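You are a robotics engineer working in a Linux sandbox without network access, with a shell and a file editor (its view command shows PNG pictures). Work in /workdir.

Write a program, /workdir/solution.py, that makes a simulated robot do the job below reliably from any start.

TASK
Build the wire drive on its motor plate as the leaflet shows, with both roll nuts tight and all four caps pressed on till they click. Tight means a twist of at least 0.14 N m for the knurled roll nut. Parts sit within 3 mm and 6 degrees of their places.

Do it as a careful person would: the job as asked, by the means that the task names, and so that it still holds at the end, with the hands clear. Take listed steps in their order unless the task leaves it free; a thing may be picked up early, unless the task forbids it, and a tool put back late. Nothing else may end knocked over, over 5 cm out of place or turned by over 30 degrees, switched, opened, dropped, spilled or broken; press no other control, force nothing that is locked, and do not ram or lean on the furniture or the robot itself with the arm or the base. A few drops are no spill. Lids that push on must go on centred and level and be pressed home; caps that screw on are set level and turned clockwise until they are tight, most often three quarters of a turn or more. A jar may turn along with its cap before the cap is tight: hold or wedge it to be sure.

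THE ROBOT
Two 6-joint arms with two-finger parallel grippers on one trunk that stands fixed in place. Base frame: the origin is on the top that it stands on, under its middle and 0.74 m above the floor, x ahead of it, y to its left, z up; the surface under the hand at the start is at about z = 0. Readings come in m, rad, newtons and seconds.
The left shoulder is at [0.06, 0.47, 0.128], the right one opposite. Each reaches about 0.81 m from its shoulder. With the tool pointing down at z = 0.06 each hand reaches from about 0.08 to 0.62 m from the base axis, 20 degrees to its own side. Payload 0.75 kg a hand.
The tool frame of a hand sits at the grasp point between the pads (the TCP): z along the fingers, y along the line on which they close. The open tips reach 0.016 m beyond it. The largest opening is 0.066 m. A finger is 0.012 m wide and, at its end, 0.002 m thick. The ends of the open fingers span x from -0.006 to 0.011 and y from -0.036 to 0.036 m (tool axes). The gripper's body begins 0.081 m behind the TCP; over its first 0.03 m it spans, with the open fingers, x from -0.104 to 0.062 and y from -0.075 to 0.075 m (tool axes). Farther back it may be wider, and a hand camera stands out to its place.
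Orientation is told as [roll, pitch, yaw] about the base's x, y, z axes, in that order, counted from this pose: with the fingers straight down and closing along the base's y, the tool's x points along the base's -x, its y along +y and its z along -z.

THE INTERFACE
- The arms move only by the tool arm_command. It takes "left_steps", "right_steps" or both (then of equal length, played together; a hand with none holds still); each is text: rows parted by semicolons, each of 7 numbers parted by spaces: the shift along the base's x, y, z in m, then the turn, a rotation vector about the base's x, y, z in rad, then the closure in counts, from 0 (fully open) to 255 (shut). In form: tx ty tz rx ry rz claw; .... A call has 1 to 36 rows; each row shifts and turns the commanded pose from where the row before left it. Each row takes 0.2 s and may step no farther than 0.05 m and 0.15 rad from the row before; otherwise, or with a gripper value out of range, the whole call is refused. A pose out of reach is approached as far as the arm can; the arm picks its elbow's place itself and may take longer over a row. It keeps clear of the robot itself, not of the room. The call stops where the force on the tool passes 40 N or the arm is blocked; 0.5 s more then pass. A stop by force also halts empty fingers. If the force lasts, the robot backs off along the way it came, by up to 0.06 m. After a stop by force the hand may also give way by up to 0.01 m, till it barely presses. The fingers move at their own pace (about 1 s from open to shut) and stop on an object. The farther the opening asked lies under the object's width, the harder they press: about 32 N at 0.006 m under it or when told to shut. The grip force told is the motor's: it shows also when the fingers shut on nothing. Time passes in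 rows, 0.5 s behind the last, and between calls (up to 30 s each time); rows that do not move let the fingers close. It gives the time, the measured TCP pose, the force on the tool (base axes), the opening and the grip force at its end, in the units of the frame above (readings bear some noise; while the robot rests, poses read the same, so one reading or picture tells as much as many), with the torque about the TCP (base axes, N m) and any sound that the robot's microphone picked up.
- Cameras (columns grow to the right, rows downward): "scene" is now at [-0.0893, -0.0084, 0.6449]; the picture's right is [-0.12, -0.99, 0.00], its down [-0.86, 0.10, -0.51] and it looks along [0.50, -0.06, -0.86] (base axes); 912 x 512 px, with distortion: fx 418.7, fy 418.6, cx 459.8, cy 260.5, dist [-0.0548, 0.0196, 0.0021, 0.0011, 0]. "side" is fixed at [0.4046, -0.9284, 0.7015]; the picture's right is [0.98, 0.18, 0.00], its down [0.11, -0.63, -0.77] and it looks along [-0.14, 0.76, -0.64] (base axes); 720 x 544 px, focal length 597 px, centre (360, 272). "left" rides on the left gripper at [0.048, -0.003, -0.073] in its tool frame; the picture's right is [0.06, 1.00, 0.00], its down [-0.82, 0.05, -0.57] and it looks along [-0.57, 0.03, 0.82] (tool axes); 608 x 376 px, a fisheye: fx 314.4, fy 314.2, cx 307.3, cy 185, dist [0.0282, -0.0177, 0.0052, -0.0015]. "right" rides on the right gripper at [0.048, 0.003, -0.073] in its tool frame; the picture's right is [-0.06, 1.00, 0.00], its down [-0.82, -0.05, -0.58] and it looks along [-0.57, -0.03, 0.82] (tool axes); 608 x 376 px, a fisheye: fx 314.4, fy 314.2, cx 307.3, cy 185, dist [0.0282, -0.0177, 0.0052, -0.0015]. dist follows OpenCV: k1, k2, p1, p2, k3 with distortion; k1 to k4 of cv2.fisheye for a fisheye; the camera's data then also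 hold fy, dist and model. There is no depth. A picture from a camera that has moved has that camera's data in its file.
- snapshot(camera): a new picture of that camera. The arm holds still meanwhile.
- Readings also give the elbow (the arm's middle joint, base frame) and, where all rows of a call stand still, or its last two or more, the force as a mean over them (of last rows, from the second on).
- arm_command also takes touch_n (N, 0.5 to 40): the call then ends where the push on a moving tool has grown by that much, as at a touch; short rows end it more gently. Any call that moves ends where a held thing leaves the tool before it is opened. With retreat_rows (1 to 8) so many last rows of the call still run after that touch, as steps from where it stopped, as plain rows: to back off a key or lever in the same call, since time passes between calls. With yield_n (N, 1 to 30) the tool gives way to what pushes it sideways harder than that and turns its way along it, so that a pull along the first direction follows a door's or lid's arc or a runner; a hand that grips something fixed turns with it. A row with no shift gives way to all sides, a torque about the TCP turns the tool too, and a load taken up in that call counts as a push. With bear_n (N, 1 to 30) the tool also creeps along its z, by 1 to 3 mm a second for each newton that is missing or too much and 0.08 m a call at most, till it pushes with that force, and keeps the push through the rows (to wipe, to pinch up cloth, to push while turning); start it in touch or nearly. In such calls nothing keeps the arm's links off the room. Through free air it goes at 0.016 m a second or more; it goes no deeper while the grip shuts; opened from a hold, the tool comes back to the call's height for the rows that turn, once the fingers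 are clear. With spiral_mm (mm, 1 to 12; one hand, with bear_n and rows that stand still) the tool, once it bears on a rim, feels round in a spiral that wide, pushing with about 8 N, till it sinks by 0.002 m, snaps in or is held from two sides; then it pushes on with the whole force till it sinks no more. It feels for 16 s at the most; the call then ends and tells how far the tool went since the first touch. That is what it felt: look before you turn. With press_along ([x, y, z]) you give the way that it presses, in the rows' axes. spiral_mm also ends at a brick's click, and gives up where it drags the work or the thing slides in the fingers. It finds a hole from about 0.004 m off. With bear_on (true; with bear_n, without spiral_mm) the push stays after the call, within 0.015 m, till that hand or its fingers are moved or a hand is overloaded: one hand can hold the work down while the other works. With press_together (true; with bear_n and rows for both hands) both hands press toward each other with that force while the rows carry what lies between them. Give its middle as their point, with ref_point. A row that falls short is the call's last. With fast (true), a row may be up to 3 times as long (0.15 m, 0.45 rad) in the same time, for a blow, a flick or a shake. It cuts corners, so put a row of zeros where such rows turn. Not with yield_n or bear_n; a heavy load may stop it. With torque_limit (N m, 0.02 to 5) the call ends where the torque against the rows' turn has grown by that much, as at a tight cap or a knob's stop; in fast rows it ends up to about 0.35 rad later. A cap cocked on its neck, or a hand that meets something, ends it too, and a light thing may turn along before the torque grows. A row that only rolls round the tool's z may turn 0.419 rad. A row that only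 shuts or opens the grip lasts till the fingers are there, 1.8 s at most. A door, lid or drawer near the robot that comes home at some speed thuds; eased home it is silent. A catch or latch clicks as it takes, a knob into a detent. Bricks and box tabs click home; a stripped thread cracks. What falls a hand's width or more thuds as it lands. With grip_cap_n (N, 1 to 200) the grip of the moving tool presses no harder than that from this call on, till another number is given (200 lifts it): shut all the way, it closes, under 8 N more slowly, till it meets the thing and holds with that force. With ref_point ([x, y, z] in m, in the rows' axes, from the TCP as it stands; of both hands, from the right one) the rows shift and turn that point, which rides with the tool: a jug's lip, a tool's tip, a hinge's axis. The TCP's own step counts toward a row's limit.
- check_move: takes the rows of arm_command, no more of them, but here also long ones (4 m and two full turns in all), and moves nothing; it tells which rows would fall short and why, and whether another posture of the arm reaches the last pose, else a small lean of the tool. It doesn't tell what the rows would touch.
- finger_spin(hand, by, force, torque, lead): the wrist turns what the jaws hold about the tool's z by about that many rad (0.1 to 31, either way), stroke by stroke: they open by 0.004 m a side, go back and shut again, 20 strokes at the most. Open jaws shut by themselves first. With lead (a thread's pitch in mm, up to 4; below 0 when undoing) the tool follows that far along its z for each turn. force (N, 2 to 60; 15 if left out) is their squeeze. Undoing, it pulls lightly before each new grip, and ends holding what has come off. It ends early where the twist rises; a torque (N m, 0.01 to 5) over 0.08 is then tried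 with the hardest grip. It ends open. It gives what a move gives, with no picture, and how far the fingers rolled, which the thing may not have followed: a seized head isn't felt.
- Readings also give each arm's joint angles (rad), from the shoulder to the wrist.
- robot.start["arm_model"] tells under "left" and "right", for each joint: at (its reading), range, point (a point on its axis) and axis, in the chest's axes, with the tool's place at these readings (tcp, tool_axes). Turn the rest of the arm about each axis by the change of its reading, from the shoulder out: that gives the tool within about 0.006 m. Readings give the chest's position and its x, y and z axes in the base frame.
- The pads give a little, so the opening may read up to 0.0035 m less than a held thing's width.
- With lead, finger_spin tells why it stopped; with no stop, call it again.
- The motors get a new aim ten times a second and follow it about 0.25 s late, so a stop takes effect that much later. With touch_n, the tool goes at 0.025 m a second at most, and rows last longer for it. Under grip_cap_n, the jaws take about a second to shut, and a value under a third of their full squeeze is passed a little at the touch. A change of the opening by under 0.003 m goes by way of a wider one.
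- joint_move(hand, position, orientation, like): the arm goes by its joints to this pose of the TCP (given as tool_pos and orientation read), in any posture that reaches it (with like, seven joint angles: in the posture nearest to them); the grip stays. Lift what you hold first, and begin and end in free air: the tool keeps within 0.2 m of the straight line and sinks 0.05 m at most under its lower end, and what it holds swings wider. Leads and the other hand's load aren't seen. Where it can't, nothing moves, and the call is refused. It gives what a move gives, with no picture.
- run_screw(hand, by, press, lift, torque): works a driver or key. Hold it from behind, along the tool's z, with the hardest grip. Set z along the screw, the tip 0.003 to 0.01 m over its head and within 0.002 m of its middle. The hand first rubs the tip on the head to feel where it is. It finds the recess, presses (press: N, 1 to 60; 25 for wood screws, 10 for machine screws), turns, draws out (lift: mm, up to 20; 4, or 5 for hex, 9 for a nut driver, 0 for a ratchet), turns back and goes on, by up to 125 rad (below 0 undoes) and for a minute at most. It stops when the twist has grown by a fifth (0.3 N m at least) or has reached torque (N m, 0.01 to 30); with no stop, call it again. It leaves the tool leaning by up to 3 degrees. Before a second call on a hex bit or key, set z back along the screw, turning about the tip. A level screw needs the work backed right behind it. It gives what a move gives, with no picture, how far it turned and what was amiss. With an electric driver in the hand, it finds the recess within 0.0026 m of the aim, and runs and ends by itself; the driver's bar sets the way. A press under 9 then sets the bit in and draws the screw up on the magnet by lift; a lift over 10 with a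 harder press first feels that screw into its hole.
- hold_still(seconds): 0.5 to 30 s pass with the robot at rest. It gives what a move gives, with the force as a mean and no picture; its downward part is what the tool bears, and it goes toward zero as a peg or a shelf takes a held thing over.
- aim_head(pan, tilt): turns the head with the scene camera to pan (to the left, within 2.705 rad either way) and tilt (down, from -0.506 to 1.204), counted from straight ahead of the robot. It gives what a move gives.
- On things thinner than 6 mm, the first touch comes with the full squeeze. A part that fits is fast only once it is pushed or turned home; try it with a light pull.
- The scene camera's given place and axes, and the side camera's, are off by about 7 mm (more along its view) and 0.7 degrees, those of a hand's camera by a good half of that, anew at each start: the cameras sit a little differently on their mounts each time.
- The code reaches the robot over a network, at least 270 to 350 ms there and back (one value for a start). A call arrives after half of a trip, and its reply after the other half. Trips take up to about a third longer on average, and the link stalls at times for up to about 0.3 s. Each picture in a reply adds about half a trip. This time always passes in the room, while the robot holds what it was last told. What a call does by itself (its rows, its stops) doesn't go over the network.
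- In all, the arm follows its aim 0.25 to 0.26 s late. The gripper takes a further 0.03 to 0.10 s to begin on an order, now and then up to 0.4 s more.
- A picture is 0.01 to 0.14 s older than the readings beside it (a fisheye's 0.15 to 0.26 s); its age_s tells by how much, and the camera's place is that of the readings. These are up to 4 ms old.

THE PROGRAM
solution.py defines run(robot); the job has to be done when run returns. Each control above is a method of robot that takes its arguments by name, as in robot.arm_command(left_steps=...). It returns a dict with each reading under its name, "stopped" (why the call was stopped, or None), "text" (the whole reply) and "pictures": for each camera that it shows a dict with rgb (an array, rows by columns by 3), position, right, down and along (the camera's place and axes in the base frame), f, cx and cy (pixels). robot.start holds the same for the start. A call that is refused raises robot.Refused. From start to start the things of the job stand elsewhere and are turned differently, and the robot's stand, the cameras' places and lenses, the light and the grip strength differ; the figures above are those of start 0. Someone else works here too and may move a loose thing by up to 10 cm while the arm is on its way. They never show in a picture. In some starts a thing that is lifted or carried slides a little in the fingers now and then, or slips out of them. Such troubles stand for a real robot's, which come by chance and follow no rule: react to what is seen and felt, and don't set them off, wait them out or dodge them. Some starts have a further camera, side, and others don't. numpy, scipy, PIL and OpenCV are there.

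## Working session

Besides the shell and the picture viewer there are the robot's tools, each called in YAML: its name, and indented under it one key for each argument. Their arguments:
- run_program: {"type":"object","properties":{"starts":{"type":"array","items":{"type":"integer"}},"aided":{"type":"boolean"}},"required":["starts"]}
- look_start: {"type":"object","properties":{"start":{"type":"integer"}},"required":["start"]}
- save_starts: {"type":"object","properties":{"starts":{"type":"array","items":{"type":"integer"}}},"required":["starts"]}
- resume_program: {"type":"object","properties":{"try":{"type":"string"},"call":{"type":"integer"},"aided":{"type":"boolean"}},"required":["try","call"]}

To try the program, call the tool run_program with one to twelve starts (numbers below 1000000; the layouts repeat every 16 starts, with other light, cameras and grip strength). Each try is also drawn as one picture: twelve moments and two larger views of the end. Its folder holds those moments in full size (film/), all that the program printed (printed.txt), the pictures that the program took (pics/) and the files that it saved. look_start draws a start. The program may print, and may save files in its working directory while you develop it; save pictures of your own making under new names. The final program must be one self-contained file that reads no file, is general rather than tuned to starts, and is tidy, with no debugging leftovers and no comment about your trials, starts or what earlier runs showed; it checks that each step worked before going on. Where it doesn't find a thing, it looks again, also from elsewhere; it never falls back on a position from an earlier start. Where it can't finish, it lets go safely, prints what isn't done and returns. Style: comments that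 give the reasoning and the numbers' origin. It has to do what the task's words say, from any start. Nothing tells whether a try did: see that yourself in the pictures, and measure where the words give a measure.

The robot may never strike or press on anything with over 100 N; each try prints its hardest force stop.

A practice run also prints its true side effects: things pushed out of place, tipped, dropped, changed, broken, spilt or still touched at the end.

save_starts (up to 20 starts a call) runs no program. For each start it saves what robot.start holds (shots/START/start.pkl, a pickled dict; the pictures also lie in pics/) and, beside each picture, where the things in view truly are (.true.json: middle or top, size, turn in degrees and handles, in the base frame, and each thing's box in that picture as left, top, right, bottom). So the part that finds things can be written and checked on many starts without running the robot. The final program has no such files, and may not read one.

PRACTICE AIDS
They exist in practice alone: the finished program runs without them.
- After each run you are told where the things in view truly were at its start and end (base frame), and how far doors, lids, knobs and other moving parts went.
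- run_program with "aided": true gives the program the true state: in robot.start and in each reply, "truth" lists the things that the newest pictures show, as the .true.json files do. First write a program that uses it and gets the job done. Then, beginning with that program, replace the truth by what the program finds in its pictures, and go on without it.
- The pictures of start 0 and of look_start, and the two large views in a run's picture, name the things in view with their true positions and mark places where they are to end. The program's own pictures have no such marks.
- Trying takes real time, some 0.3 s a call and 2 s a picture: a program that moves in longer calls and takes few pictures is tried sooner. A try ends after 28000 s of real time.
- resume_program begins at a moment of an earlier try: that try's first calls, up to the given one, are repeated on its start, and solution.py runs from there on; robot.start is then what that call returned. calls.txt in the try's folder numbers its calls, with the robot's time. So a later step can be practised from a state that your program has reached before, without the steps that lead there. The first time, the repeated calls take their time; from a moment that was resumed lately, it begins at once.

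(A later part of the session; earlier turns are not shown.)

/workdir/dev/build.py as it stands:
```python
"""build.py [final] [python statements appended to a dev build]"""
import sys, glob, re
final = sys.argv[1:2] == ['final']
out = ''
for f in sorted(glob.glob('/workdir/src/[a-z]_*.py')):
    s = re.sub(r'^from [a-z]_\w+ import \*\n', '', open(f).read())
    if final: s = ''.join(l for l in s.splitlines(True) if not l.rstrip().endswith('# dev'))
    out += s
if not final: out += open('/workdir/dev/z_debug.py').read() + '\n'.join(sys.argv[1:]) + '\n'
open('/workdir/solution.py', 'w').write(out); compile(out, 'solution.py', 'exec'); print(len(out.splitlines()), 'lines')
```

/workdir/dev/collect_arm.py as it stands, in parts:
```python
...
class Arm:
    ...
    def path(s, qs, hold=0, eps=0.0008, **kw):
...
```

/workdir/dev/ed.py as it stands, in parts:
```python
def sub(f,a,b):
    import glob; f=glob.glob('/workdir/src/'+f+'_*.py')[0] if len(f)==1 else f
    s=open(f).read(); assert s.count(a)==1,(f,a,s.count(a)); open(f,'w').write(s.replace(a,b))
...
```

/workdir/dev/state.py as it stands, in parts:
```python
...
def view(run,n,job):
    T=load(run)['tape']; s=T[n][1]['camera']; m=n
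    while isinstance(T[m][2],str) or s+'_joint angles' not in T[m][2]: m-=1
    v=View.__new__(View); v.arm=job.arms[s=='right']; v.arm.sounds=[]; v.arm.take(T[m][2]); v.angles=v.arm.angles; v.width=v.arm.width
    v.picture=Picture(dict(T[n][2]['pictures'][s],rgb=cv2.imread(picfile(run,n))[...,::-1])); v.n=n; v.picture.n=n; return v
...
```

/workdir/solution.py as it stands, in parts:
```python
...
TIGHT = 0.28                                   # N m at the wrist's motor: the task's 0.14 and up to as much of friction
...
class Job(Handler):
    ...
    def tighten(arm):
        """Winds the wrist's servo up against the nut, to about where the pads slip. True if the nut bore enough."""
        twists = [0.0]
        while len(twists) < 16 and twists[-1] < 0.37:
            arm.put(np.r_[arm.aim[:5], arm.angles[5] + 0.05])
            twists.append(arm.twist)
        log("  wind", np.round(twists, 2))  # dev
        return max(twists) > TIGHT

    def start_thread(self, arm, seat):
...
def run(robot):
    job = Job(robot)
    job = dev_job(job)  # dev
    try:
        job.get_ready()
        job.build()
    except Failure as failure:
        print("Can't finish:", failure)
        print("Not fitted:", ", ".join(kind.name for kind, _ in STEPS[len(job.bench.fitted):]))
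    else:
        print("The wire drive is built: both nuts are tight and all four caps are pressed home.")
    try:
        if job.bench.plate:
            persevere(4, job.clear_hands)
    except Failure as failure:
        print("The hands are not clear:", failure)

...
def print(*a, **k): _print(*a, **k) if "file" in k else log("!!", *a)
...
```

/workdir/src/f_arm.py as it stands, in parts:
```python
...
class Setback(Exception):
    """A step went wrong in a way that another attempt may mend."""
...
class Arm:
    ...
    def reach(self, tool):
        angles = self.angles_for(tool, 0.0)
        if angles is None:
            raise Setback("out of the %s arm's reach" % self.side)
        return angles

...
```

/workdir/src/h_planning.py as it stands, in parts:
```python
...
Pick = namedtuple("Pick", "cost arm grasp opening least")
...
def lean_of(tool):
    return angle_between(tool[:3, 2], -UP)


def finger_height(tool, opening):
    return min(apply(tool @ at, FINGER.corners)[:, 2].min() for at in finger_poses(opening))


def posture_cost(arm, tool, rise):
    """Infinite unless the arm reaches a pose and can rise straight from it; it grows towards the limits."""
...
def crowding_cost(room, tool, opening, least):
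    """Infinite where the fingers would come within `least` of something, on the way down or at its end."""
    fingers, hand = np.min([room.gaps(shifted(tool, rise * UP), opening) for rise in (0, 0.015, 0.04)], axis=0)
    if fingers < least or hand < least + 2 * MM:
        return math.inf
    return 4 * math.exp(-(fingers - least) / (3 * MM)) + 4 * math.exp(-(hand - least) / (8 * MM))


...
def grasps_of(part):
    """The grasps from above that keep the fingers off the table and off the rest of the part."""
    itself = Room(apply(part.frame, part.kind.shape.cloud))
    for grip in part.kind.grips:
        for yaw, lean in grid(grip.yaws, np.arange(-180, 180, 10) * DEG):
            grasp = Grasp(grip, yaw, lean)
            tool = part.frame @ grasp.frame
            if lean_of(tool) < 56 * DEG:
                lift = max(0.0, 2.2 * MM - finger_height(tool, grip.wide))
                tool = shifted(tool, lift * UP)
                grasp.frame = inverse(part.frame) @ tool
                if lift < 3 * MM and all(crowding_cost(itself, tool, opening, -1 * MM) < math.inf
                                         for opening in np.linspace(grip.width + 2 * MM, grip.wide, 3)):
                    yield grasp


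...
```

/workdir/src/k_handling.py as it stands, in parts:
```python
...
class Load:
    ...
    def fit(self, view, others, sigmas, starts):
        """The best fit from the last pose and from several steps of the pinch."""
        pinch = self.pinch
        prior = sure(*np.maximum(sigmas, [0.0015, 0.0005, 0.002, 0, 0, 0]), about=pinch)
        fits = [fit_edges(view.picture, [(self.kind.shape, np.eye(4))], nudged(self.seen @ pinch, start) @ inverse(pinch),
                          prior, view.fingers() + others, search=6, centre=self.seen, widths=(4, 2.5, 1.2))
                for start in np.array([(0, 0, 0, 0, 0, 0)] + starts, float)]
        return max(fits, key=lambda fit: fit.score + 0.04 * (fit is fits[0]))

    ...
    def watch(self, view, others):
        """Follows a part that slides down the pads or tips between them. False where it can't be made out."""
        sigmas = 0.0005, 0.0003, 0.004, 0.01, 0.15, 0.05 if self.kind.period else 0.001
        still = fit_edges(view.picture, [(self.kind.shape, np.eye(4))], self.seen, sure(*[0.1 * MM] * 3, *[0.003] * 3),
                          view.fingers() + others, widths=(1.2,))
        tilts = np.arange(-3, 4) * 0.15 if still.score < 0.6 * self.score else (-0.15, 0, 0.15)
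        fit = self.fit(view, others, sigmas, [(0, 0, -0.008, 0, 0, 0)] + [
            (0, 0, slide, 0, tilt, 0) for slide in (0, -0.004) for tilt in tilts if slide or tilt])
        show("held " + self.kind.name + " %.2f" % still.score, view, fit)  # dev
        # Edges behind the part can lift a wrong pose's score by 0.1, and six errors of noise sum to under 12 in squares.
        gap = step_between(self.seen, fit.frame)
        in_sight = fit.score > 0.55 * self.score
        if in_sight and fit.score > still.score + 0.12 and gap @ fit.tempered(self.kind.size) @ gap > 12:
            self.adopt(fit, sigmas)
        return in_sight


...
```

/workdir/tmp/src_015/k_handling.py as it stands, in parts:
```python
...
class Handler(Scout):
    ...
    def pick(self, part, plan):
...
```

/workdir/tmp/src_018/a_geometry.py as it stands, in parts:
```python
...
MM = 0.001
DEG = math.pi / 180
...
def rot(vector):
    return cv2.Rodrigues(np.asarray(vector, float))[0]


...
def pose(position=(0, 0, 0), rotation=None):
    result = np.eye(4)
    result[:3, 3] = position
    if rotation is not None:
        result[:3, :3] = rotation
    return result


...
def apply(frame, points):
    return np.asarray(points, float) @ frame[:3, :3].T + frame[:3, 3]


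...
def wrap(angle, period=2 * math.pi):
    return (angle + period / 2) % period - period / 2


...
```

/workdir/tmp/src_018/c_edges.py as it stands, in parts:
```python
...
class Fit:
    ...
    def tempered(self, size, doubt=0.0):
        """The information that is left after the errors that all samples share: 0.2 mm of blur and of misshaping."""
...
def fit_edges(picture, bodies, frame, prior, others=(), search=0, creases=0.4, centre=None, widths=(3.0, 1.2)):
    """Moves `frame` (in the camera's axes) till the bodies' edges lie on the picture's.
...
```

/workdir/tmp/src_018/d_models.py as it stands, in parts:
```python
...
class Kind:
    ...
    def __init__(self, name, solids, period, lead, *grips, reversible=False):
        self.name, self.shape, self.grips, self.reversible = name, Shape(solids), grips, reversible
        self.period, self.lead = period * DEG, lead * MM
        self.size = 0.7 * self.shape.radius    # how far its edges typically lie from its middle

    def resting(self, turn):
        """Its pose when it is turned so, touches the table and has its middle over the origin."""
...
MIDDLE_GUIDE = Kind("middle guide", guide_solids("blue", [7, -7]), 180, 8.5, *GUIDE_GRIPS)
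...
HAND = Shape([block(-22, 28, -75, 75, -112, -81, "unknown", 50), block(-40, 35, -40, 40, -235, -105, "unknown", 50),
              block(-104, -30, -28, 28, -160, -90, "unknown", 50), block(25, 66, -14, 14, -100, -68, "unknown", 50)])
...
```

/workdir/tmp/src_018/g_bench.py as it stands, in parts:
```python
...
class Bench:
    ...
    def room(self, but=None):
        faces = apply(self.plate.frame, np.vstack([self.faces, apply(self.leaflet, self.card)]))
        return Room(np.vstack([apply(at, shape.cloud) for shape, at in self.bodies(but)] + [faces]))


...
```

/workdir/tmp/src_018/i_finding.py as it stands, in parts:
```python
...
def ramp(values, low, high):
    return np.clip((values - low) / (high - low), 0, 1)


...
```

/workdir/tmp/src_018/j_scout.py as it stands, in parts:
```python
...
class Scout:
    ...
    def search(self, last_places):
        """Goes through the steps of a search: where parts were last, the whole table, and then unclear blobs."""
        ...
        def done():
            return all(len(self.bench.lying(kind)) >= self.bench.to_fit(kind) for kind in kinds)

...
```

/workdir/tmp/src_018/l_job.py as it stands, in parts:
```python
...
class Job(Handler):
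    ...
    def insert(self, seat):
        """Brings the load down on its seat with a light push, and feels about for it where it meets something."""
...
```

```bash
cd /workdir && cat dev/ed.py dev/lint.py; grep -n '.\{126,\}' src/*.py | grep -v '# dev$'; cat dev/z_debug.py
```

```text
def sub(f,a,b):
    import glob; f=glob.glob('/workdir/src/'+f+'_*.py')[0] if len(f)==1 else f
    s=open(f).read(); assert s.count(a)==1,(f,a,s.count(a)); open(f,'w').write(s.replace(a,b))
def cut(f,a,b,new):
    "replace from a up to (not including) b"
    import glob; f=glob.glob('/workdir/src/'+f+'_*.py')[0] if len(f)==1 else f
    s=open(f).read(); assert s.count(a)==1,(f,a,s.count(a)); i=s.index(a); k=s.index(b,i+1) if b else len(s); open(f,'w').write(s[:i]+new+s[k:])
import ast,sys,builtins,symtable,re
src=open('/workdir/solution.py').read(); top=symtable.symtable(src,'s','exec'); defined={s.get_name() for s in top.get_symbols() if s.is_assigned() or s.is_imported() or s.is_namespace()}|set(dir(builtins))
def walk(t):
    for s in t.get_symbols():
        if s.is_referenced() and (s.is_global() or t is top) and s.get_name() not in defined: print('undefined',s.get_name(),'in',t.get_name())
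    for c in t.get_children(): walk(c)
walk(top)
T=ast.parse(src); defs={n.name for n in ast.walk(T) if isinstance(n,(ast.FunctionDef,ast.ClassDef))}|{n.attr for n in ast.walk(T) if isinstance(n,ast.Attribute) and isinstance(n.ctx,ast.Store)}|{n.id for n in ast.walk(T) if isinstance(n,ast.Name) and isinstance(n.ctx,ast.Store) and n.id.isupper()}
used={n.attr for n in ast.walk(T) if isinstance(n,ast.Attribute) and isinstance(n.ctx,ast.Load)}|{n.id for n in ast.walk(T) if isinstance(n,ast.Name) and isinstance(n.ctx,ast.Load)}
print('unused',sorted(d for d in defs-used if not d.startswith('__')))
print('self.?',sorted({n.attr for n in ast.walk(T) if isinstance(n,ast.Attribute) and isinstance(n.value,ast.Name) and n.value.id in('self','arm','load','kind','part','view','bench','grip','scan')}-defs))
print('long',[i+1 for i,l in enumerate(src.splitlines()) if len(l)>125 and not l.endswith('# dev') and i<src[:src.find('development only')].count('\n')+(0 if 'development only' in src else 9999)][:30])
src/f_arm.py:204:        run_up[1] = min(run_up[1], self.reach(goal)[1] - 0.006)                # far out, rising alone leaves the shoulder still
src/h_planning.py:83:    reachable = [(posture_cost(arm, part.frame @ grasp.frame, 0.035), arm, grasp) for grasp in grasps_of(part) for arm in arms]
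src/h_planning.py:88:                cost += crowding_cost(room, tool, opening, least) + lean_of(tool) / (20 * DEG) + 1.5 * (not grasp.grip.fitting)
src/h_planning.py:141:        if lean_of(hand) < 56 * DEG and finger_height(hand, grip.wide) > 1 * MM and apply(hand, HAND.corners)[:, 2].min() > 6 * MM:
src/h_planning.py:193:        costs = costs + 3 * np.linalg.norm(spots - part.frame[:2, 3], axis=1) + 3 * np.linalg.norm(spots - seat[:2, 3], axis=1)
src/i_finding.py:155:    PAINTS = {"red": (3, 15, 0.3), "orange": (22, 16, 0.4), "yellow": (48, 17, 0.4), "brass": (50, 24, 0.25), "green": (135, 35, 0.3)}
src/i_finding.py:189:        self.looks = {name: ramp(saturation, least / 2, least) * ramp(np.abs(wrap(hue - middle, 360)), 1.3 * spread, 0.7 * spread)
src/i_finding.py:192:        plain = 1 - np.max([self.looks["blue"]] + [self.looks[name] * ramp(saturation, 0.3, 0.6) for name in self.PAINTS], axis=0)
src/i_finding.py:239:        fit = fit_edges(self.view.picture, [(kind.shape, np.eye(4))], expected, prior, self.others, search=6, widths=(3, 2, 1.2))
src/j_scout.py:124:            return max((fit_edges(view.picture, [(part.kind.shape, np.eye(4))], start @ pose(rotation=rot(turn * part.frame[2, :3])),
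src/j_scout.py:150:            known = [old for old in loose if covered.get(old, (0, 0))[1] == blob or np.linalg.norm(old.middle - part.middle) < 0.016]
src/j_scout.py:190:                      - 0.03 * np.linalg.norm((tool - arm.tool)[:3, 3]) + self.random.uniform(0, 0.005) for arm, tool in options]
src/j_scout.py:223:        return done() or any(done() for _ in self.search([self.bench.strays[kind] for kind in kinds if kind in self.bench.strays]))
src/k_handling.py:91:        if crowding_cost(self.bench.room(but=part), part.frame @ grasp.frame, pick.opening, pick.least - 1.5 * MM) == math.inf:
src/l_job.py:90:        fits = [fit_edges(view.picture, [(kind.shape, np.eye(4))], plate @ shifted(seat, height * UP), prior, others, search=4)

# ---- development only ----
import time, pickle, os, traceback
np.set_printoptions(suppress=True, linewidth=200)
T0 = time.time(); DBG = dict(servo=[], truth=[], n=0, t=0, shots=[], tape=[], last=[])
FULL = open('full.txt', 'w')
def log(*a, level=1):
    if level < 2: print('[%d]' % DBG['n'], *a, file=FULL, flush=True)
def clock(): return 't=%.0f real=%.0f cpu=%.0f' % (DBG['t'], time.time() - T0, time.process_time())
def extras(text): return ' | '.join(x for x in text.split('\n') if x and not x.startswith(('stops so far', 'left_', 'right_', 'chest', 'head', 't:', 'left joints', 'right joints')))
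def show(tag, view, fit, expected=None):
    log('    see', tag, '%.2f' % fit.score, fit.count, '' if expected is None else np.round(step_between(expected, fit.frame) * 1000, 1))
    if hasattr(fit, 'outline'):
        DBG['shots'].append(dict(tag=tag, n=view.picture.n, score=fit.score, px=view.picture.project(apply(fit.frame, fit.outline.points)).astype('f2' if 0 else 'f4'), found=fit.found > 0.4))
_pinit = Picture.__init__
def _pi(self, data): _pinit(self, data); self.n = DBG['n']
Picture.__init__ = _pi
class Tap:
    def __init__(s, robot):
        s._r = robot; s.start = robot.start; s.Refused = robot.Refused; s.note('start', {}, robot.start)
    def note(s, name, kw, r):
        DBG['t'] = r.get('t', DBG['t'])
        if r.get('pictures') and r.get('truth'):
            tr = r['truth']; tr = tr['things'] if isinstance(tr, dict) else tr; DBG['last'] = tr
            for t in tr:
                if 'centre' in t: DBG['truth'] = [u for u in DBG['truth'] if not (u['name'] == t['name'] and np.linalg.norm(np.subtract(u['centre'], t['centre'])) < 0.015)] + [t]
        c = dict(r); c['pictures'] = {k: {a: b for a, b in v.items() if a != 'rgb'} for k, v in (r.get('pictures') or {}).items()}
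        DBG['tape'].append((name, kw, c))
    def __getattr__(s, name):
        f = getattr(s._r, name)
        def call(**kw):
            DBG['n'] += 1
            try: r = f(**kw)
            except s.Refused as e:
                DBG['tape'].append((name, kw, str(e))); raise
            s.note(name, kw, r)
            if name != 'snapshot' and (name != 'check_move' or DBG['n'] < 200 or 'short' in r['text']) and extras(r['text']): log('      ~', name, extras(r['text']))
            return r
        return call
TRUE = {'motor pinion': [(PINION, 0)], 'drive gear': [(GEAR, 0)], 'grooved feed roll': [(FEED_ROLL, 0)], 'knurled roll nut': [(NUT, 0)], 'outlet guide': [(OUTLET_GUIDE, 3)], 'middle guide': [(MIDDLE_GUIDE, 3)], 'inlet guide': [(INLET_GUIDE, 1)],
        'pressure arm': [(YELLOW_ARM, 1), (ORANGE_ARM, 1)], 'pivot cap': [(PIVOT_CAP, 0)], 'smooth pressure roll': [(PRESSURE_ROLL, 0)], 'roll cap': [(ROLL_CAP, 0)], 'spring tensioner': [(TENSIONER, 1)]}
def true_frame(t, kind):
    k = dict(TRUE[t['name']])[kind]
    return pose([*t['centre'][:2], t['foot_top_z'][0]], rot_z((t['yaw'] + 90 * k) * DEG)) @ pose([*-kind.shape.centre[:2], 0])
def tell_truth(job, kind, seat):
    S = job.bench.plate.frame @ seat
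    for t in DBG['last']:
        if kind in dict(TRUE.get(t['name'], [])) and np.linalg.norm(true_frame(t, kind)[:3, 3] - S[:3, 3]) < 0.035:
            F = true_frame(t, kind); log('   TRUE', t['centre'], t['foot_top_z'], 'yaw', t['yaw'], 'tilt', t['tilt'], 'off', np.round((F - S)[:3, 3] * 1000))
def true_near(kind, p, r=0.04):
    c = [t for t in DBG['last'] if kind in dict(TRUE.get(t['name'], [])) and np.linalg.norm(t['centre'] - p) < r]
    return min(c, key=lambda t: np.linalg.norm(t['centre'] - p)) if c else None
def tell_held(job):
    L = job.load; p = apply(L.arm.tool @ L.frame, L.kind.shape.centre); t = true_near(L.kind, p)
    if t and (t['tilt'] > 2 or abs(t['centre'][2] - p[2]) > 0.002): log('    true held', np.round((t['centre'] - p) * 1000), 'tilt', t['tilt'])
def tell_drop(job, L):
    log('   DROP from', np.round(L.arm.tool[:3, 3], 3), L.kind.name)
class Pk(pickle.Pickler):
    def persistent_id(s, o):
        if isinstance(o, Tap): return 'robot'
        if isinstance(o, Kind): return 'K%d' % KINDS.index(o)
        if isinstance(o, type) and globals().get(o.__name__) is o: return 'C' + o.__name__
class Upk(pickle.Unpickler):
    def persistent_load(s, k): return DBG.get('robot') if k == 'robot' else KINDS[int(k[1:])] if k[0] == 'K' else globals()[k[1:]]
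RESUME = None; STOP = 99; FUMBLE = {}
def checkpoint(job, number):
    with open('state%d.pkl' % number, 'wb') as f: Pk(f).dump((job, DBG['truth']))
    log('checkpoint', number)
    if number >= STOP: raise Failure('dev stop')
FUMBLES = {}
def dev_job(job):
    for s, f in FUMBLES.items():
        if np.allclose(pickle.load(open('/workdir/shots/%d/start.pkl' % s, 'rb'))['left_tool_pos'], job.robot.start['left_tool_pos'], atol=0.002): FUMBLE.update(f); log('fumbles', f)
    if RESUME:
        DBG['robot'] = job.robot; job, DBG['truth'] = Upk(open('/workdir/runs/%s/state%d.pkl' % RESUME, 'rb')).load(); Job.get_ready = lambda s: None
    return job
def fumble(job):
    "dev test of the recovery: let the part fall from a leaning hand"
    k = len(job.bench.fitted)
    if k not in FUMBLE: return
    lean, height = FUMBLE.pop(k); L = job.load; arm = L.arm; room = job.bench.room()
    spots, costs = free_spots(room, 0.05); costs += 30 * np.abs(np.linalg.norm(spots - arm.kinematics.shoulder[:2], axis=1) - 0.38)
    for i in np.argsort(costs):
        for yaw in np.arange(0, 6.3, 0.26):
            tool = pose((*spots[i], height), rot_z(yaw) @ rot(np.array(lean) * DEG) @ FINGERS_DOWN)
            if posture_cost(arm, tool, 0.03) < 3 and min(room.gaps(tool, arm.OPEN)) > 0.012:
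                job.travel(arm, tool); arm.set_opening(arm.OPEN); job.robot.hold_still(seconds=1); job.load = None; job.bench.miss(Thing(L.kind, L.place)); job.travel(arm, job.rest_pose(arm)); raise Setback("FUMBLE")
def nut_report(job, arm, seat, tag):
    log("  ", tag, np.round((apply(inverse(arm.tool) @ job.bench.plate.frame, seat[:3, 3]) - FINGERTIP) * 1000, 1), arm.force[2], arm.moment[2], round(arm.width * 1000, 1), "roll %.3f lag %.0f" % (arm.angles[5], 1000 * (arm.aim[5] - arm.angles[5]) if arm.aim is not None else 0), (lambda t: t and (len(t), np.max(t[:-1] or t, axis=0), np.array(t[-1])))(DBG.pop('tw', '')))
_print = print
def print(*a, **k): _print(*a, **k) if "file" in k else log("!!", *a)
_run = run
def run(robot):
    try: _run(Tap(robot))
    except Exception: traceback.print_exc(); log(traceback.format_exc())
    log("end", clock()); _print(clock())
    pickle.dump(dict(servo=DBG['servo'], shots=DBG['shots'], tape=DBG['tape']), open('dbg.pkl', 'wb'))
```

```bash
cd /workdir && sed -n 1,60p src/a_geometry.py; cat src/c_edges.py
```

```text
import math
import re
from collections import namedtuple
from functools import cached_property

import cv2
import numpy as np
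from scipy.spatial import cKDTree

MM = 0.001
DEG = math.pi / 180
UP = np.array([0.0, 0.0, 1.0])
FINGERS_DOWN = np.diag([-1.0, 1.0, -1.0])      # the tool's axes at roll = pitch = yaw = 0


# ----------------------------------------------------------------------------------------------
# Poses (4 x 4 matrices) and cameras
# ----------------------------------------------------------------------------------------------

def rot(vector):
    return cv2.Rodrigues(np.asarray(vector, float))[0]


def rot_x(angle):
    return rot([angle, 0, 0])


def rot_y(angle):
    return rot([0, angle, 0])


def rot_z(angle):
    return rot([0, 0, angle])


def rotvec(matrix):
    skew = np.array([matrix[2, 1] - matrix[1, 2], matrix[0, 2] - matrix[2, 0], matrix[1, 0] - matrix[0, 1]]) / 2
    sine, cosine = np.linalg.norm(skew), (np.trace(matrix) - 1) / 2
    if cosine < -0.99:
        return cv2.Rodrigues(np.ascontiguousarray(matrix))[0].ravel()
    return skew if sine < 1e-9 else skew * math.atan2(sine, cosine) / sine


def pose(position=(0, 0, 0), rotation=None):
    result = np.eye(4)
    result[:3, 3] = position
    if rotation is not None:
        result[:3, :3] = rotation
    return result


def inverse(frame):
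    return pose(-frame[:3, :3].T @ frame[:3, 3], frame[:3, :3].T)


def apply(frame, points):
    return np.asarray(points, float) @ frame[:3, :3].T + frame[:3, 3]


def spun(frame, point, turn):
from b_shapes import *


# ----------------------------------------------------------------------------------------------
# Fitting a shape's pose to the edges in a picture
# ----------------------------------------------------------------------------------------------

def contrast_table():
    """For each pair of materials, the way the colour must change from the first to the second (0: any way).

    Black is darker than anything under any light, and paint keeps its hue; bare metal may look like anything.
    """
    paints = ("red", "orange", "yellow", "brass", "blue", "green")
    table = np.zeros((len(MATERIALS), len(MATERIALS), 3), np.float32)
    for a, first in enumerate(MATERIALS):
        for b, second in enumerate(MATERIALS):
            change = np.subtract(COLOURS[second], COLOURS[first]).astype(float)
            dark = [name in ("black", "finger") for name in (first, second)]
            if first == second or all(dark) or "hole" in (first, second):
                continue
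            if {first, second} == {"blue", "table"}:
                table[a, b] = unit(change)
            elif first in paints or second in paints:
                table[a, b] = unit(change - change.mean())
            elif any(dark) and "steel" not in (first, second):
                table[a, b] = unit(change)
    return table


CONTRAST = contrast_table()


def gradients(picture):
    """Colour change per pixel along columns and rows, relative to the brightness nearby."""
    if not hasattr(picture, "slopes"):
        image = cv2.GaussianBlur(picture.rgb.astype(np.float32), (0, 0), 0.6)
        level = cv2.blur(image.mean(axis=2), (25, 25))[..., None] + 50.0
        picture.slopes = [cv2.Scharr(image, -1, *order) * (5.0 / level) for order in ((1, 0), (0, 1))]
    return picture.slopes


def edge_strength(along_columns, along_rows, normal, contrast):
    """How strongly the colour changes across an edge's normal, in the expected sense and not along the edge."""
    nx, ny = normal[..., :1], normal[..., 1:]
    across, along = along_columns * nx + along_rows * ny, along_rows * nx - along_columns * ny
    size = np.sqrt(np.einsum("...c,...c->...", across, across))
    askew = np.sqrt(np.einsum("...c,...c->...", along, along))
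    sense = np.einsum("...c,...c->...", across, np.broadcast_to(contrast, across.shape)) >= -0.05 * size
    return size, np.maximum(size - 1.3 * askew, 0) * sense


def saturate(strength):
    """0 for the grain of a picture (under 2 levels per pixel), towards 1 for any clear edge."""
    strength = np.maximum(strength - 2.0, 0)
    return strength / (strength + 6.0)


class Outline:
    """The edges that `bodies`, a list of (shape, pose in a common frame), show with that frame at `frame`."""

    def __init__(self, picture, bodies, frame, others=(), creases=0.4):
        self.picture = picture
        rows = np.vstack([np.c_[apply(at, shape.edges[:, :3]),
                                (shape.edges[:, 3:12].reshape(-1, 3) @ at[:3, :3].T).reshape(-1, 9),
                                shape.edges[:, 12], np.full(len(shape.edges), b), shape.edge_solid]
                          for b, (shape, at) in enumerate(bodies)])
        view = inverse(frame)[:3, 3] - rows[:, :3]
        first, second = np.sum(rows[:, 6:9] * view, axis=1) > 0, np.sum(rows[:, 9:12] * view, axis=1) > 0
        rows = rows[np.where(rows[:, 12] > 0, first != second, first | second)]
        points = apply(frame, rows[:, :3])
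        pixels = picture.project(points)
        inside = np.all((pixels > 4) & (pixels < (picture.width - 5, picture.height - 5)), axis=1)
        rows, points, pixels = rows[inside], points[inside], pixels[inside]
        tangent = unit(picture.project(points + rows[:, 3:6] @ frame[:3, :3].T * 1e-5) - pixels)
        normal = np.c_[-tangent[:, 1], tangent[:, 0]]

        # A ray to either side of each sample tells whether it is in view and what it parts.
        scene = [(shape, frame @ at) for shape, at in bodies] + list(others)
        rays = picture.rays(np.vstack([pixels - 1.2 * normal, pixels + 1.2 * normal])) if len(rows) else points
        depth, body, solid, material, face = (np.stack(np.split(value, 2)) for value in cast(scene, rays))
        distance = np.linalg.norm(points, axis=1)
        own = (body == rows[:, 13]) & (solid == rows[:, 14])
        slack = 0.0015 + 4 * distance / picture.focal[0]
        visible = own.any(axis=0) & np.all(own | (depth > distance - slack), axis=0)
        visible &= np.all(material != MATERIAL["unknown"], axis=0)
        folded = (np.sum(face[0] * face[1], axis=1) < 0.8) | (depth.max(axis=0) > distance + 2 * slack)
        weight = np.where(material[0] != material[1], 1.0, creases * folded) * visible
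        keep = weight > 0
        self.points, self.pixels, self.normal, self.weight = rows[keep, :3], pixels[keep], normal[keep], weight[keep]
        self.material = material[:, keep]
        self.body = rows[keep, 13].astype(int)
        self.contrast = CONTRAST[self.material[0], self.material[1]]

    def shift_scores(self, reach, samples=160):
        """The mean edge response for every shift of the whole outline by up to `reach` pixels."""
        size = 2 * reach + 1
        total = np.zeros((size, size), np.float32)
        chosen = np.unique(np.linspace(0, len(self.points) - 1, samples).astype(int)) if len(self.points) else []
        slopes = gradients(self.picture)
        for i in chosen:
            column, row = np.rint(self.pixels[i]).astype(int) - reach
            top, left = max(row, 0), max(column, 0)
            windows = [slope[top:row + size, left:column + size] for slope in slopes]
            response = saturate(edge_strength(*windows, self.normal[i].astype(np.float32), self.contrast[i])[1])
            total[top - row:top - row + response.shape[0], left - column:left - column + response.shape[1]] += (
                self.weight[i] * response)
        return cv2.GaussianBlur(total, (0, 0), 1.0) / max(self.weight[chosen].sum(), 1.0)

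    def candidates(self, reach):
        """Offsets along each normal at which the picture has an edge, and how clear each one is."""
        offsets = np.arange(-reach, reach + 0.01, 0.5)
        grid = (self.pixels[:, None] + offsets[None, :, None] * self.normal[:, None]).astype(np.float32)
        samples = [cv2.remap(slope, grid, None, cv2.INTER_CUBIC) for slope in gradients(self.picture)]
        size, strength = edge_strength(*samples, self.normal[:, None], self.contrast[:, None])
        before, middle, after = size[:, :-4], size[:, 2:-2], size[:, 4:]
        peak = (middle >= size[:, 1:-3]) & (middle > size[:, 3:-1])
        fine = 0.5 * (after - before) / np.maximum(2 * middle - before - after, 1e-3)
        return offsets[2:-2] + np.clip(fine, -0.5, 0.5), saturate(strength[:, 2:-2]) * peak


class Fit:
    """A fitted pose, the information matrix of its step (own axes), and what share of how many edges was found."""

    def __init__(self, frame, information=np.zeros((6, 6)), score=0.0, count=0):
        self.frame, self.information, self.score, self.count = frame, information, score, count

    def tempered(self, size, doubt=0.0):
        """The information that is left after the errors that all samples share: 0.2 mm of blur and of misshaping."""
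        ray = inverse(self.frame)[:3, 3]
        shared = np.zeros((6, 6))
        shared[:3, :3] = np.outer(ray, ray) * (0.2 * MM / size) ** 2 + np.eye(3) * (0.15 * MM) ** 2
        shared[3:, 3:] = np.eye(3) * (0.2 * MM / size) ** 2
        return np.linalg.solve(np.eye(6) + self.information @ (shared + doubt), self.information)


def pixel_slopes(picture, frame, points):
    """Pixels of points and their derivatives by a step of the frame."""
    seen = apply(frame, points)
    pixels = picture.project(seen)
    by_shift = np.stack([(picture.project(seen + frame[:3, k] * 1e-5) - pixels) / 1e-5 for k in range(3)], axis=2)
    return pixels, np.concatenate([by_shift, np.cross(points[:, None], by_shift)], axis=2)


def sure(*sigmas, about=np.eye(4)):
    """The information about a frame's step, from the standard deviations of the step of `about`, which it carries."""
    back = about[:3, :3].T
    carried = np.block([[back, back @ np.cross(about[:3, 3], np.eye(3))], [np.zeros((3, 3)), back]])
    return carried.T @ np.diag(1.0 / np.square(sigmas)) @ carried


def fit_edges(picture, bodies, frame, prior, others=(), search=0, creases=0.4, centre=None, widths=(3.0, 1.2)):
    """Moves `frame` (in the camera's axes) till the bodies' edges lie on the picture's.

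    `prior` is the information about the pose `centre` (the start, if left out); `search` is how many pixels
    the whole outline is first slid about; `widths` are the pixel distances within which edges attract.
    """
    centre = frame if centre is None else centre
    noise = 1.2                                # px; neighbouring samples share their errors
    if search:
        outline = Outline(picture, bodies, frame, others, creases)
        if len(outline.points) < 8:
            return Fit(frame)
        scores = outline.shift_scores(search)
        shift = np.array(np.unravel_index(scores.argmax(), scores.shape)[::-1]) - search
        for _ in range(2):
            pixels, slopes = pixel_slopes(picture, frame, outline.points)
            slopes = slopes.reshape(-1, 6)
            frame = nudged(frame, np.linalg.solve(slopes.T @ slopes / len(pixels) * 4 + prior,
                                                  slopes.T @ (outline.pixels + shift - pixels).ravel() / len(pixels) * 4))
    result = Fit(frame)
    for width in widths:
        outline = Outline(picture, bodies, frame, others, creases)
        if len(outline.points) < 8:
            return Fit(frame)
        places, clearness = outline.candidates(math.ceil(2.5 * width) + 1)
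        every = np.arange(len(places))
        for sigma in width * np.array([1.0, 0.85, 0.7, 0.6, 0.5, 0.5]):
            pixels, slopes = pixel_slopes(picture, frame, outline.points)
            gaps = places - np.sum((pixels - outline.pixels) * outline.normal, axis=1)[:, None]
            pull = clearness * np.exp(-0.5 * (gaps / sigma) ** 2)
            best = pull.argmax(axis=1)
            gap, weight = gaps[every, best], pull[every, best] * outline.weight / noise ** 2
            across = np.einsum("nk,nkj->nj", outline.normal, slopes)
            information = across.T @ (across * weight[:, None])
            frame = nudged(frame, np.linalg.solve(information + prior,
                                                  across.T @ (weight * gap) + prior @ step_between(frame, centre)))
        found = np.minimum(clearness[every, best] * 2.0, 1.0) * np.exp(-0.5 * gap ** 2)
        result = Fit(frame, information, np.average(found, weights=outline.weight), round(outline.weight.sum()))
        result.outline, result.gap, result.found, result.weight = outline, gap, found, weight  # dev
    return result
```

```bash
cd /workdir && cat > tmp/e1.py <<'EOF'
import sys; sys.path.insert(0,'dev')
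from ed import *
sub('f',"""        run_up[1] = min(run_up[1], self.reach(goal)[1] - 0.006)                # far out, rising alone leaves the shoulder still
""","""        run_up[1] = min(run_up[1], self.reach(goal)[1] - 0.006)        # far out, rising alone leaves the shoulder still
""")
sub('h',"""    reachable = [(posture_cost(arm, part.frame @ grasp.frame, 0.035), arm, grasp) for grasp in grasps_of(part) for arm in arms]
""","""    reachable = [(posture_cost(arm, part.frame @ grasp.frame, 0.035), arm, grasp)
                 for grasp in grasps_of(part) for arm in arms]
""")
sub('h',"""                cost += crowding_cost(room, tool, opening, least) + lean_of(tool) / (20 * DEG) + 1.5 * (not grasp.grip.fitting)
            if cost < math.inf:
                options.append(Pick(cost + 5 * (2 - least / MM), arm, grasp, opening, least))
""","""                cost += crowding_cost(room, tool, opening, least)
            if cost < math.inf:
                cost += lean_of(tool) / (20 * DEG) + 1.5 * (not grasp.grip.fitting) + 5 * (2 - least / MM)
                options.append(Pick(cost, arm, grasp, opening, least))
""")
sub('h',"""        if lean_of(hand) < 56 * DEG and finger_height(hand, grip.wide) > 1 * MM and apply(hand, HAND.corners)[:, 2].min() > 6 * MM:
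""","""        off_table = finger_height(hand, grip.wide) > 1 * MM and apply(hand, HAND.corners)[:, 2].min() > 6 * MM
        if off_table and lean_of(hand) < 56 * DEG:
""")
sub('h',"""        costs = costs + 3 * np.linalg.norm(spots - part.frame[:2, 3], axis=1) + 3 * np.linalg.norm(spots - seat[:2, 3], axis=1)
""","""        costs = costs + 3 * sum(np.linalg.norm(spots - end[:2, 3], axis=1) for end in (part.frame, seat))
""")
sub('i',"""    PAINTS = {"red": (3, 15, 0.3), "orange": (22, 16, 0.4), "yellow": (48, 17, 0.4), "brass": (50, 24, 0.25), "green": (135, 35, 0.3)}
""","""    PAINTS = {"red": (3, 15, 0.3), "orange": (22, 16, 0.4), "yellow": (48, 17, 0.4), "brass": (50, 24, 0.25),
              "green": (135, 35, 0.3)}
""")
sub('i',"""        self.looks = {name: ramp(saturation, least / 2, least) * ramp(np.abs(wrap(hue - middle, 360)), 1.3 * spread, 0.7 * spread)
""","""        self.looks = {name: ramp(saturation, least / 2, least) * ramp(np.abs(wrap(hue - middle, 360)) / spread, 1.3, 0.7)
""")
sub('i',"""        plain = 1 - np.max([self.looks["blue"]] + [self.looks[name] * ramp(saturation, 0.3, 0.6) for name in self.PAINTS], axis=0)
""","""        painted = np.max([self.looks[name] for name in self.PAINTS], axis=0) * ramp(saturation, 0.3, 0.6)
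        plain = 1 - np.maximum(painted, self.looks["blue"])
""")
sub('i',"""        fit = fit_edges(self.view.picture, [(kind.shape, np.eye(4))], expected, prior, self.others, search=6, widths=(3, 2, 1.2))
""","""        fit = fit_edges(self.view.picture, kind.alone, expected, prior, self.others, search=6, widths=(3, 2, 1.2))
""")
sub('j',"""            return max((fit_edges(view.picture, [(part.kind.shape, np.eye(4))], start @ pose(rotation=rot(turn * part.frame[2, :3])),
""","""            return max((fit_edges(view.picture, part.kind.alone, start @ pose(rotation=rot(turn * part.frame[2, :3])),
""")
sub('j',"""            known = [old for old in loose if covered.get(old, (0, 0))[1] == blob or np.linalg.norm(old.middle - part.middle) < 0.016]
""","""            known = [old for old in loose
                     if covered.get(old, (0, 0))[1] == blob or np.linalg.norm(old.middle - part.middle) < 0.016]
""")
sub('j',"""                      - 0.03 * np.linalg.norm((tool - arm.tool)[:3, 3]) + self.random.uniform(0, 0.005) for arm, tool in options]
""","""                      - 0.03 * np.linalg.norm((tool - arm.tool)[:3, 3]) + self.random.uniform(0, 0.005)
                      for arm, tool in options]
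""")
sub('j',"""        return done() or any(done() for _ in self.search([self.bench.strays[kind] for kind in kinds if kind in self.bench.strays]))
""","""        last_places = [place for kind, place in self.bench.strays.items() if kind in kinds]
        return done() or any(done() for _ in self.search(last_places))
""")
sub('k',"""        if crowding_cost(self.bench.room(but=part), part.frame @ grasp.frame, pick.opening, pick.least - 1.5 * MM) == math.inf:
            raise Setback("there is less room around the %s than it seemed" % part.kind.name)
        arm.opening = pick.opening
        tool = part.frame @ grasp.frame
""","""        tool = part.frame @ grasp.frame
        if crowding_cost(self.bench.room(but=part), tool, pick.opening, pick.least - 1.5 * MM) == math.inf:
            raise Setback("there is less room around the %s than it seemed" % part.kind.name)
        arm.opening = pick.opening
""")
sub('k',"[(self.kind.shape, np.eye(4))], nudged","self.kind.alone, nudged")
sub('k',"[(self.kind.shape, np.eye(4))], self.seen","self.kind.alone, self.seen")
sub('l',"[(kind.shape, np.eye(4))], plate @","kind.alone, plate @")
sub('d',"""        self.size = 0.7 * self.shape.radius    # how far its edges typically lie from its middle
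""","""        self.size = 0.7 * self.shape.radius    # how far its edges typically lie from its middle
        self.alone = [(self.shape, np.eye(4))]
""")
sub('k',"""        # Edges behind the part can lift a wrong pose's score by 0.1, and six errors of noise sum to under 12 in squares.
""","""        # Edges behind the part can lift a wrong pose's score by 0.1, or by 0.15 for the guide that is as blue as they are.
        # Six errors of noise sum to under 12 in squares.
""")
sub('k',"""        if in_sight and fit.score > still.score + 0.12 and gap @ fit.tempered(self.kind.size) @ gap > 12:
""","""        better = fit.score > still.score + (0.18 if self.kind is MIDDLE_GUIDE else 0.12)
        if in_sight and better and gap @ fit.tempered(self.kind.size) @ gap > 12:
""")
EOF
python3 tmp/e1.py && python3 dev/build.py final && python3 dev/lint.py; ls runs | tail -20; ls runs/018_start31 | head -40; head -c 1500 runs/018_start31/calls.txt
```

```text
2329 lines
unused ['run']
self.? []
long []
015_start7
015_start8
015_start9
016_start13
017_start0
017_start13
017_start2
018_start1
018_start16
018_start2
018_start21
018_start22
018_start23
018_start24
018_start27
018_start29
018_start3
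018_start31
018_start4
019_start13
calls.txt
dbg.pkl
film
film.png
full.txt
pics
printed.txt
solution.py
state-1.pkl
state0.pkl
state1.pkl
state10.pkl
state11.pkl
state12.pkl
state13.pkl
state14.pkl
state15.pkl
state16.pkl
state17.pkl
state18.pkl
state19.pkl
state2.pkl
state3.pkl
state4.pkl
state5.pkl
state6.pkl
state7.pkl
state8.pkl
state9.pkl
1 0.9 s joint_move
2 2.8 s arm_command
3 3.8 s joint_move
4 4.9 s joint_move
5 6.3 s arm_command
6 7.3 s joint_move
7 8.8 s aim_head
8 9.1 s snapshot
9 15.0 s arm_command
10 16.1 s joint_move
11 16.4 s snapshot
12 20.2 s arm_command
13 21.3 s joint_move
14 21.6 s snapshot
15 25.6 s arm_command
16 26.8 s joint_move
17 27.1 s snapshot
18 33.5 s arm_command
19 34.5 s joint_move
20 34.9 s snapshot
21 39.5 s arm_command
22 40.6 s joint_move
23 40.9 s snapshot
24 44.9 s arm_command
25 46.0 s joint_move
26 46.3 s snapshot
27 51.1 s arm_command
28 52.2 s joint_move
29 52.6 s snapshot
30 57.1 s arm_command
31 58.2 s joint_move
32 61.6 s arm_command
33 62.8 s joint_move
34 63.1 s snapshot
35 67.2 s arm_command
36 68.3 s joint_move
37 68.6 s snapshot
38 73.0 s arm_command
39 74.1 s joint_move
40 74.4 s snapshot
41 81.2 s arm_command
42 82.3 s joint_move
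43 82.6 s snapshot
44 87.2 s arm_command
45 88.3 s joint_move
46 88.6 s snapshot
47 92.8 s arm_command
48 94.0 s joint_move
49 94.3 s snapshot
50 99.1 s arm_command
51 100.2 s joint_move
52 100.5 s snapshot
53 107.9 s arm_command
54 109.0 s joint_move
55 109.3 s snapshot
56 118.3 s arm_command
57 119.5 s joint_move
58 119.8 s snapshot
59 130.7 s arm_command
60 131.8 s joint_move
61 132.2 s snapshot
62 137.3 s arm_command
63 138.4 s joint_move
64 138.8 s snapshot
65 149.9 s arm_command
66 151.0 s joint_move
67 151.3 s snapshot
68 162.6 s arm_command
69 163.7 s joint_move
70 164.1 s snapshot
71 171.2 s arm_command
72 172.3 s joint_move
73 
```

```bash
cd /workdir && cat > tmp/e2.py <<'EOF'
import sys; sys.path.insert(0,'dev')
from ed import *
sub('l',"""        return max(twists) > TIGHT
""","""        print("The roll nut has borne a twist of %.2f N m." % max(twists))
        return max(twists) > TIGHT
""")
sub('l',"""        print("The wire drive is built: both nuts are tight and all four caps are pressed home.")
""","""        print("The wire drive is built. Its four caps are home; %d were heard to click." % sum(arm.clicks for arm in job.arms))
""")
sub('l',"""        print("The wire drive is built. Its four caps are home; %d were heard to click." % sum(arm.clicks for arm in job.arms))
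""","""        print("The wire drive is built, and %d caps were heard to click home." % sum(arm.clicks for arm in job.arms))
""")
EOF
python3 tmp/e2.py && python3 dev/build.py final && python3 dev/lint.py; cp solution.py tmp/final_020.py; cp -r src tmp/src_020
df -h /workdir | tail -1
```

```text
2330 lines
unused ['run']
self.? []
long []
/dev/vda        252G  8.7G   73G  11% /
```

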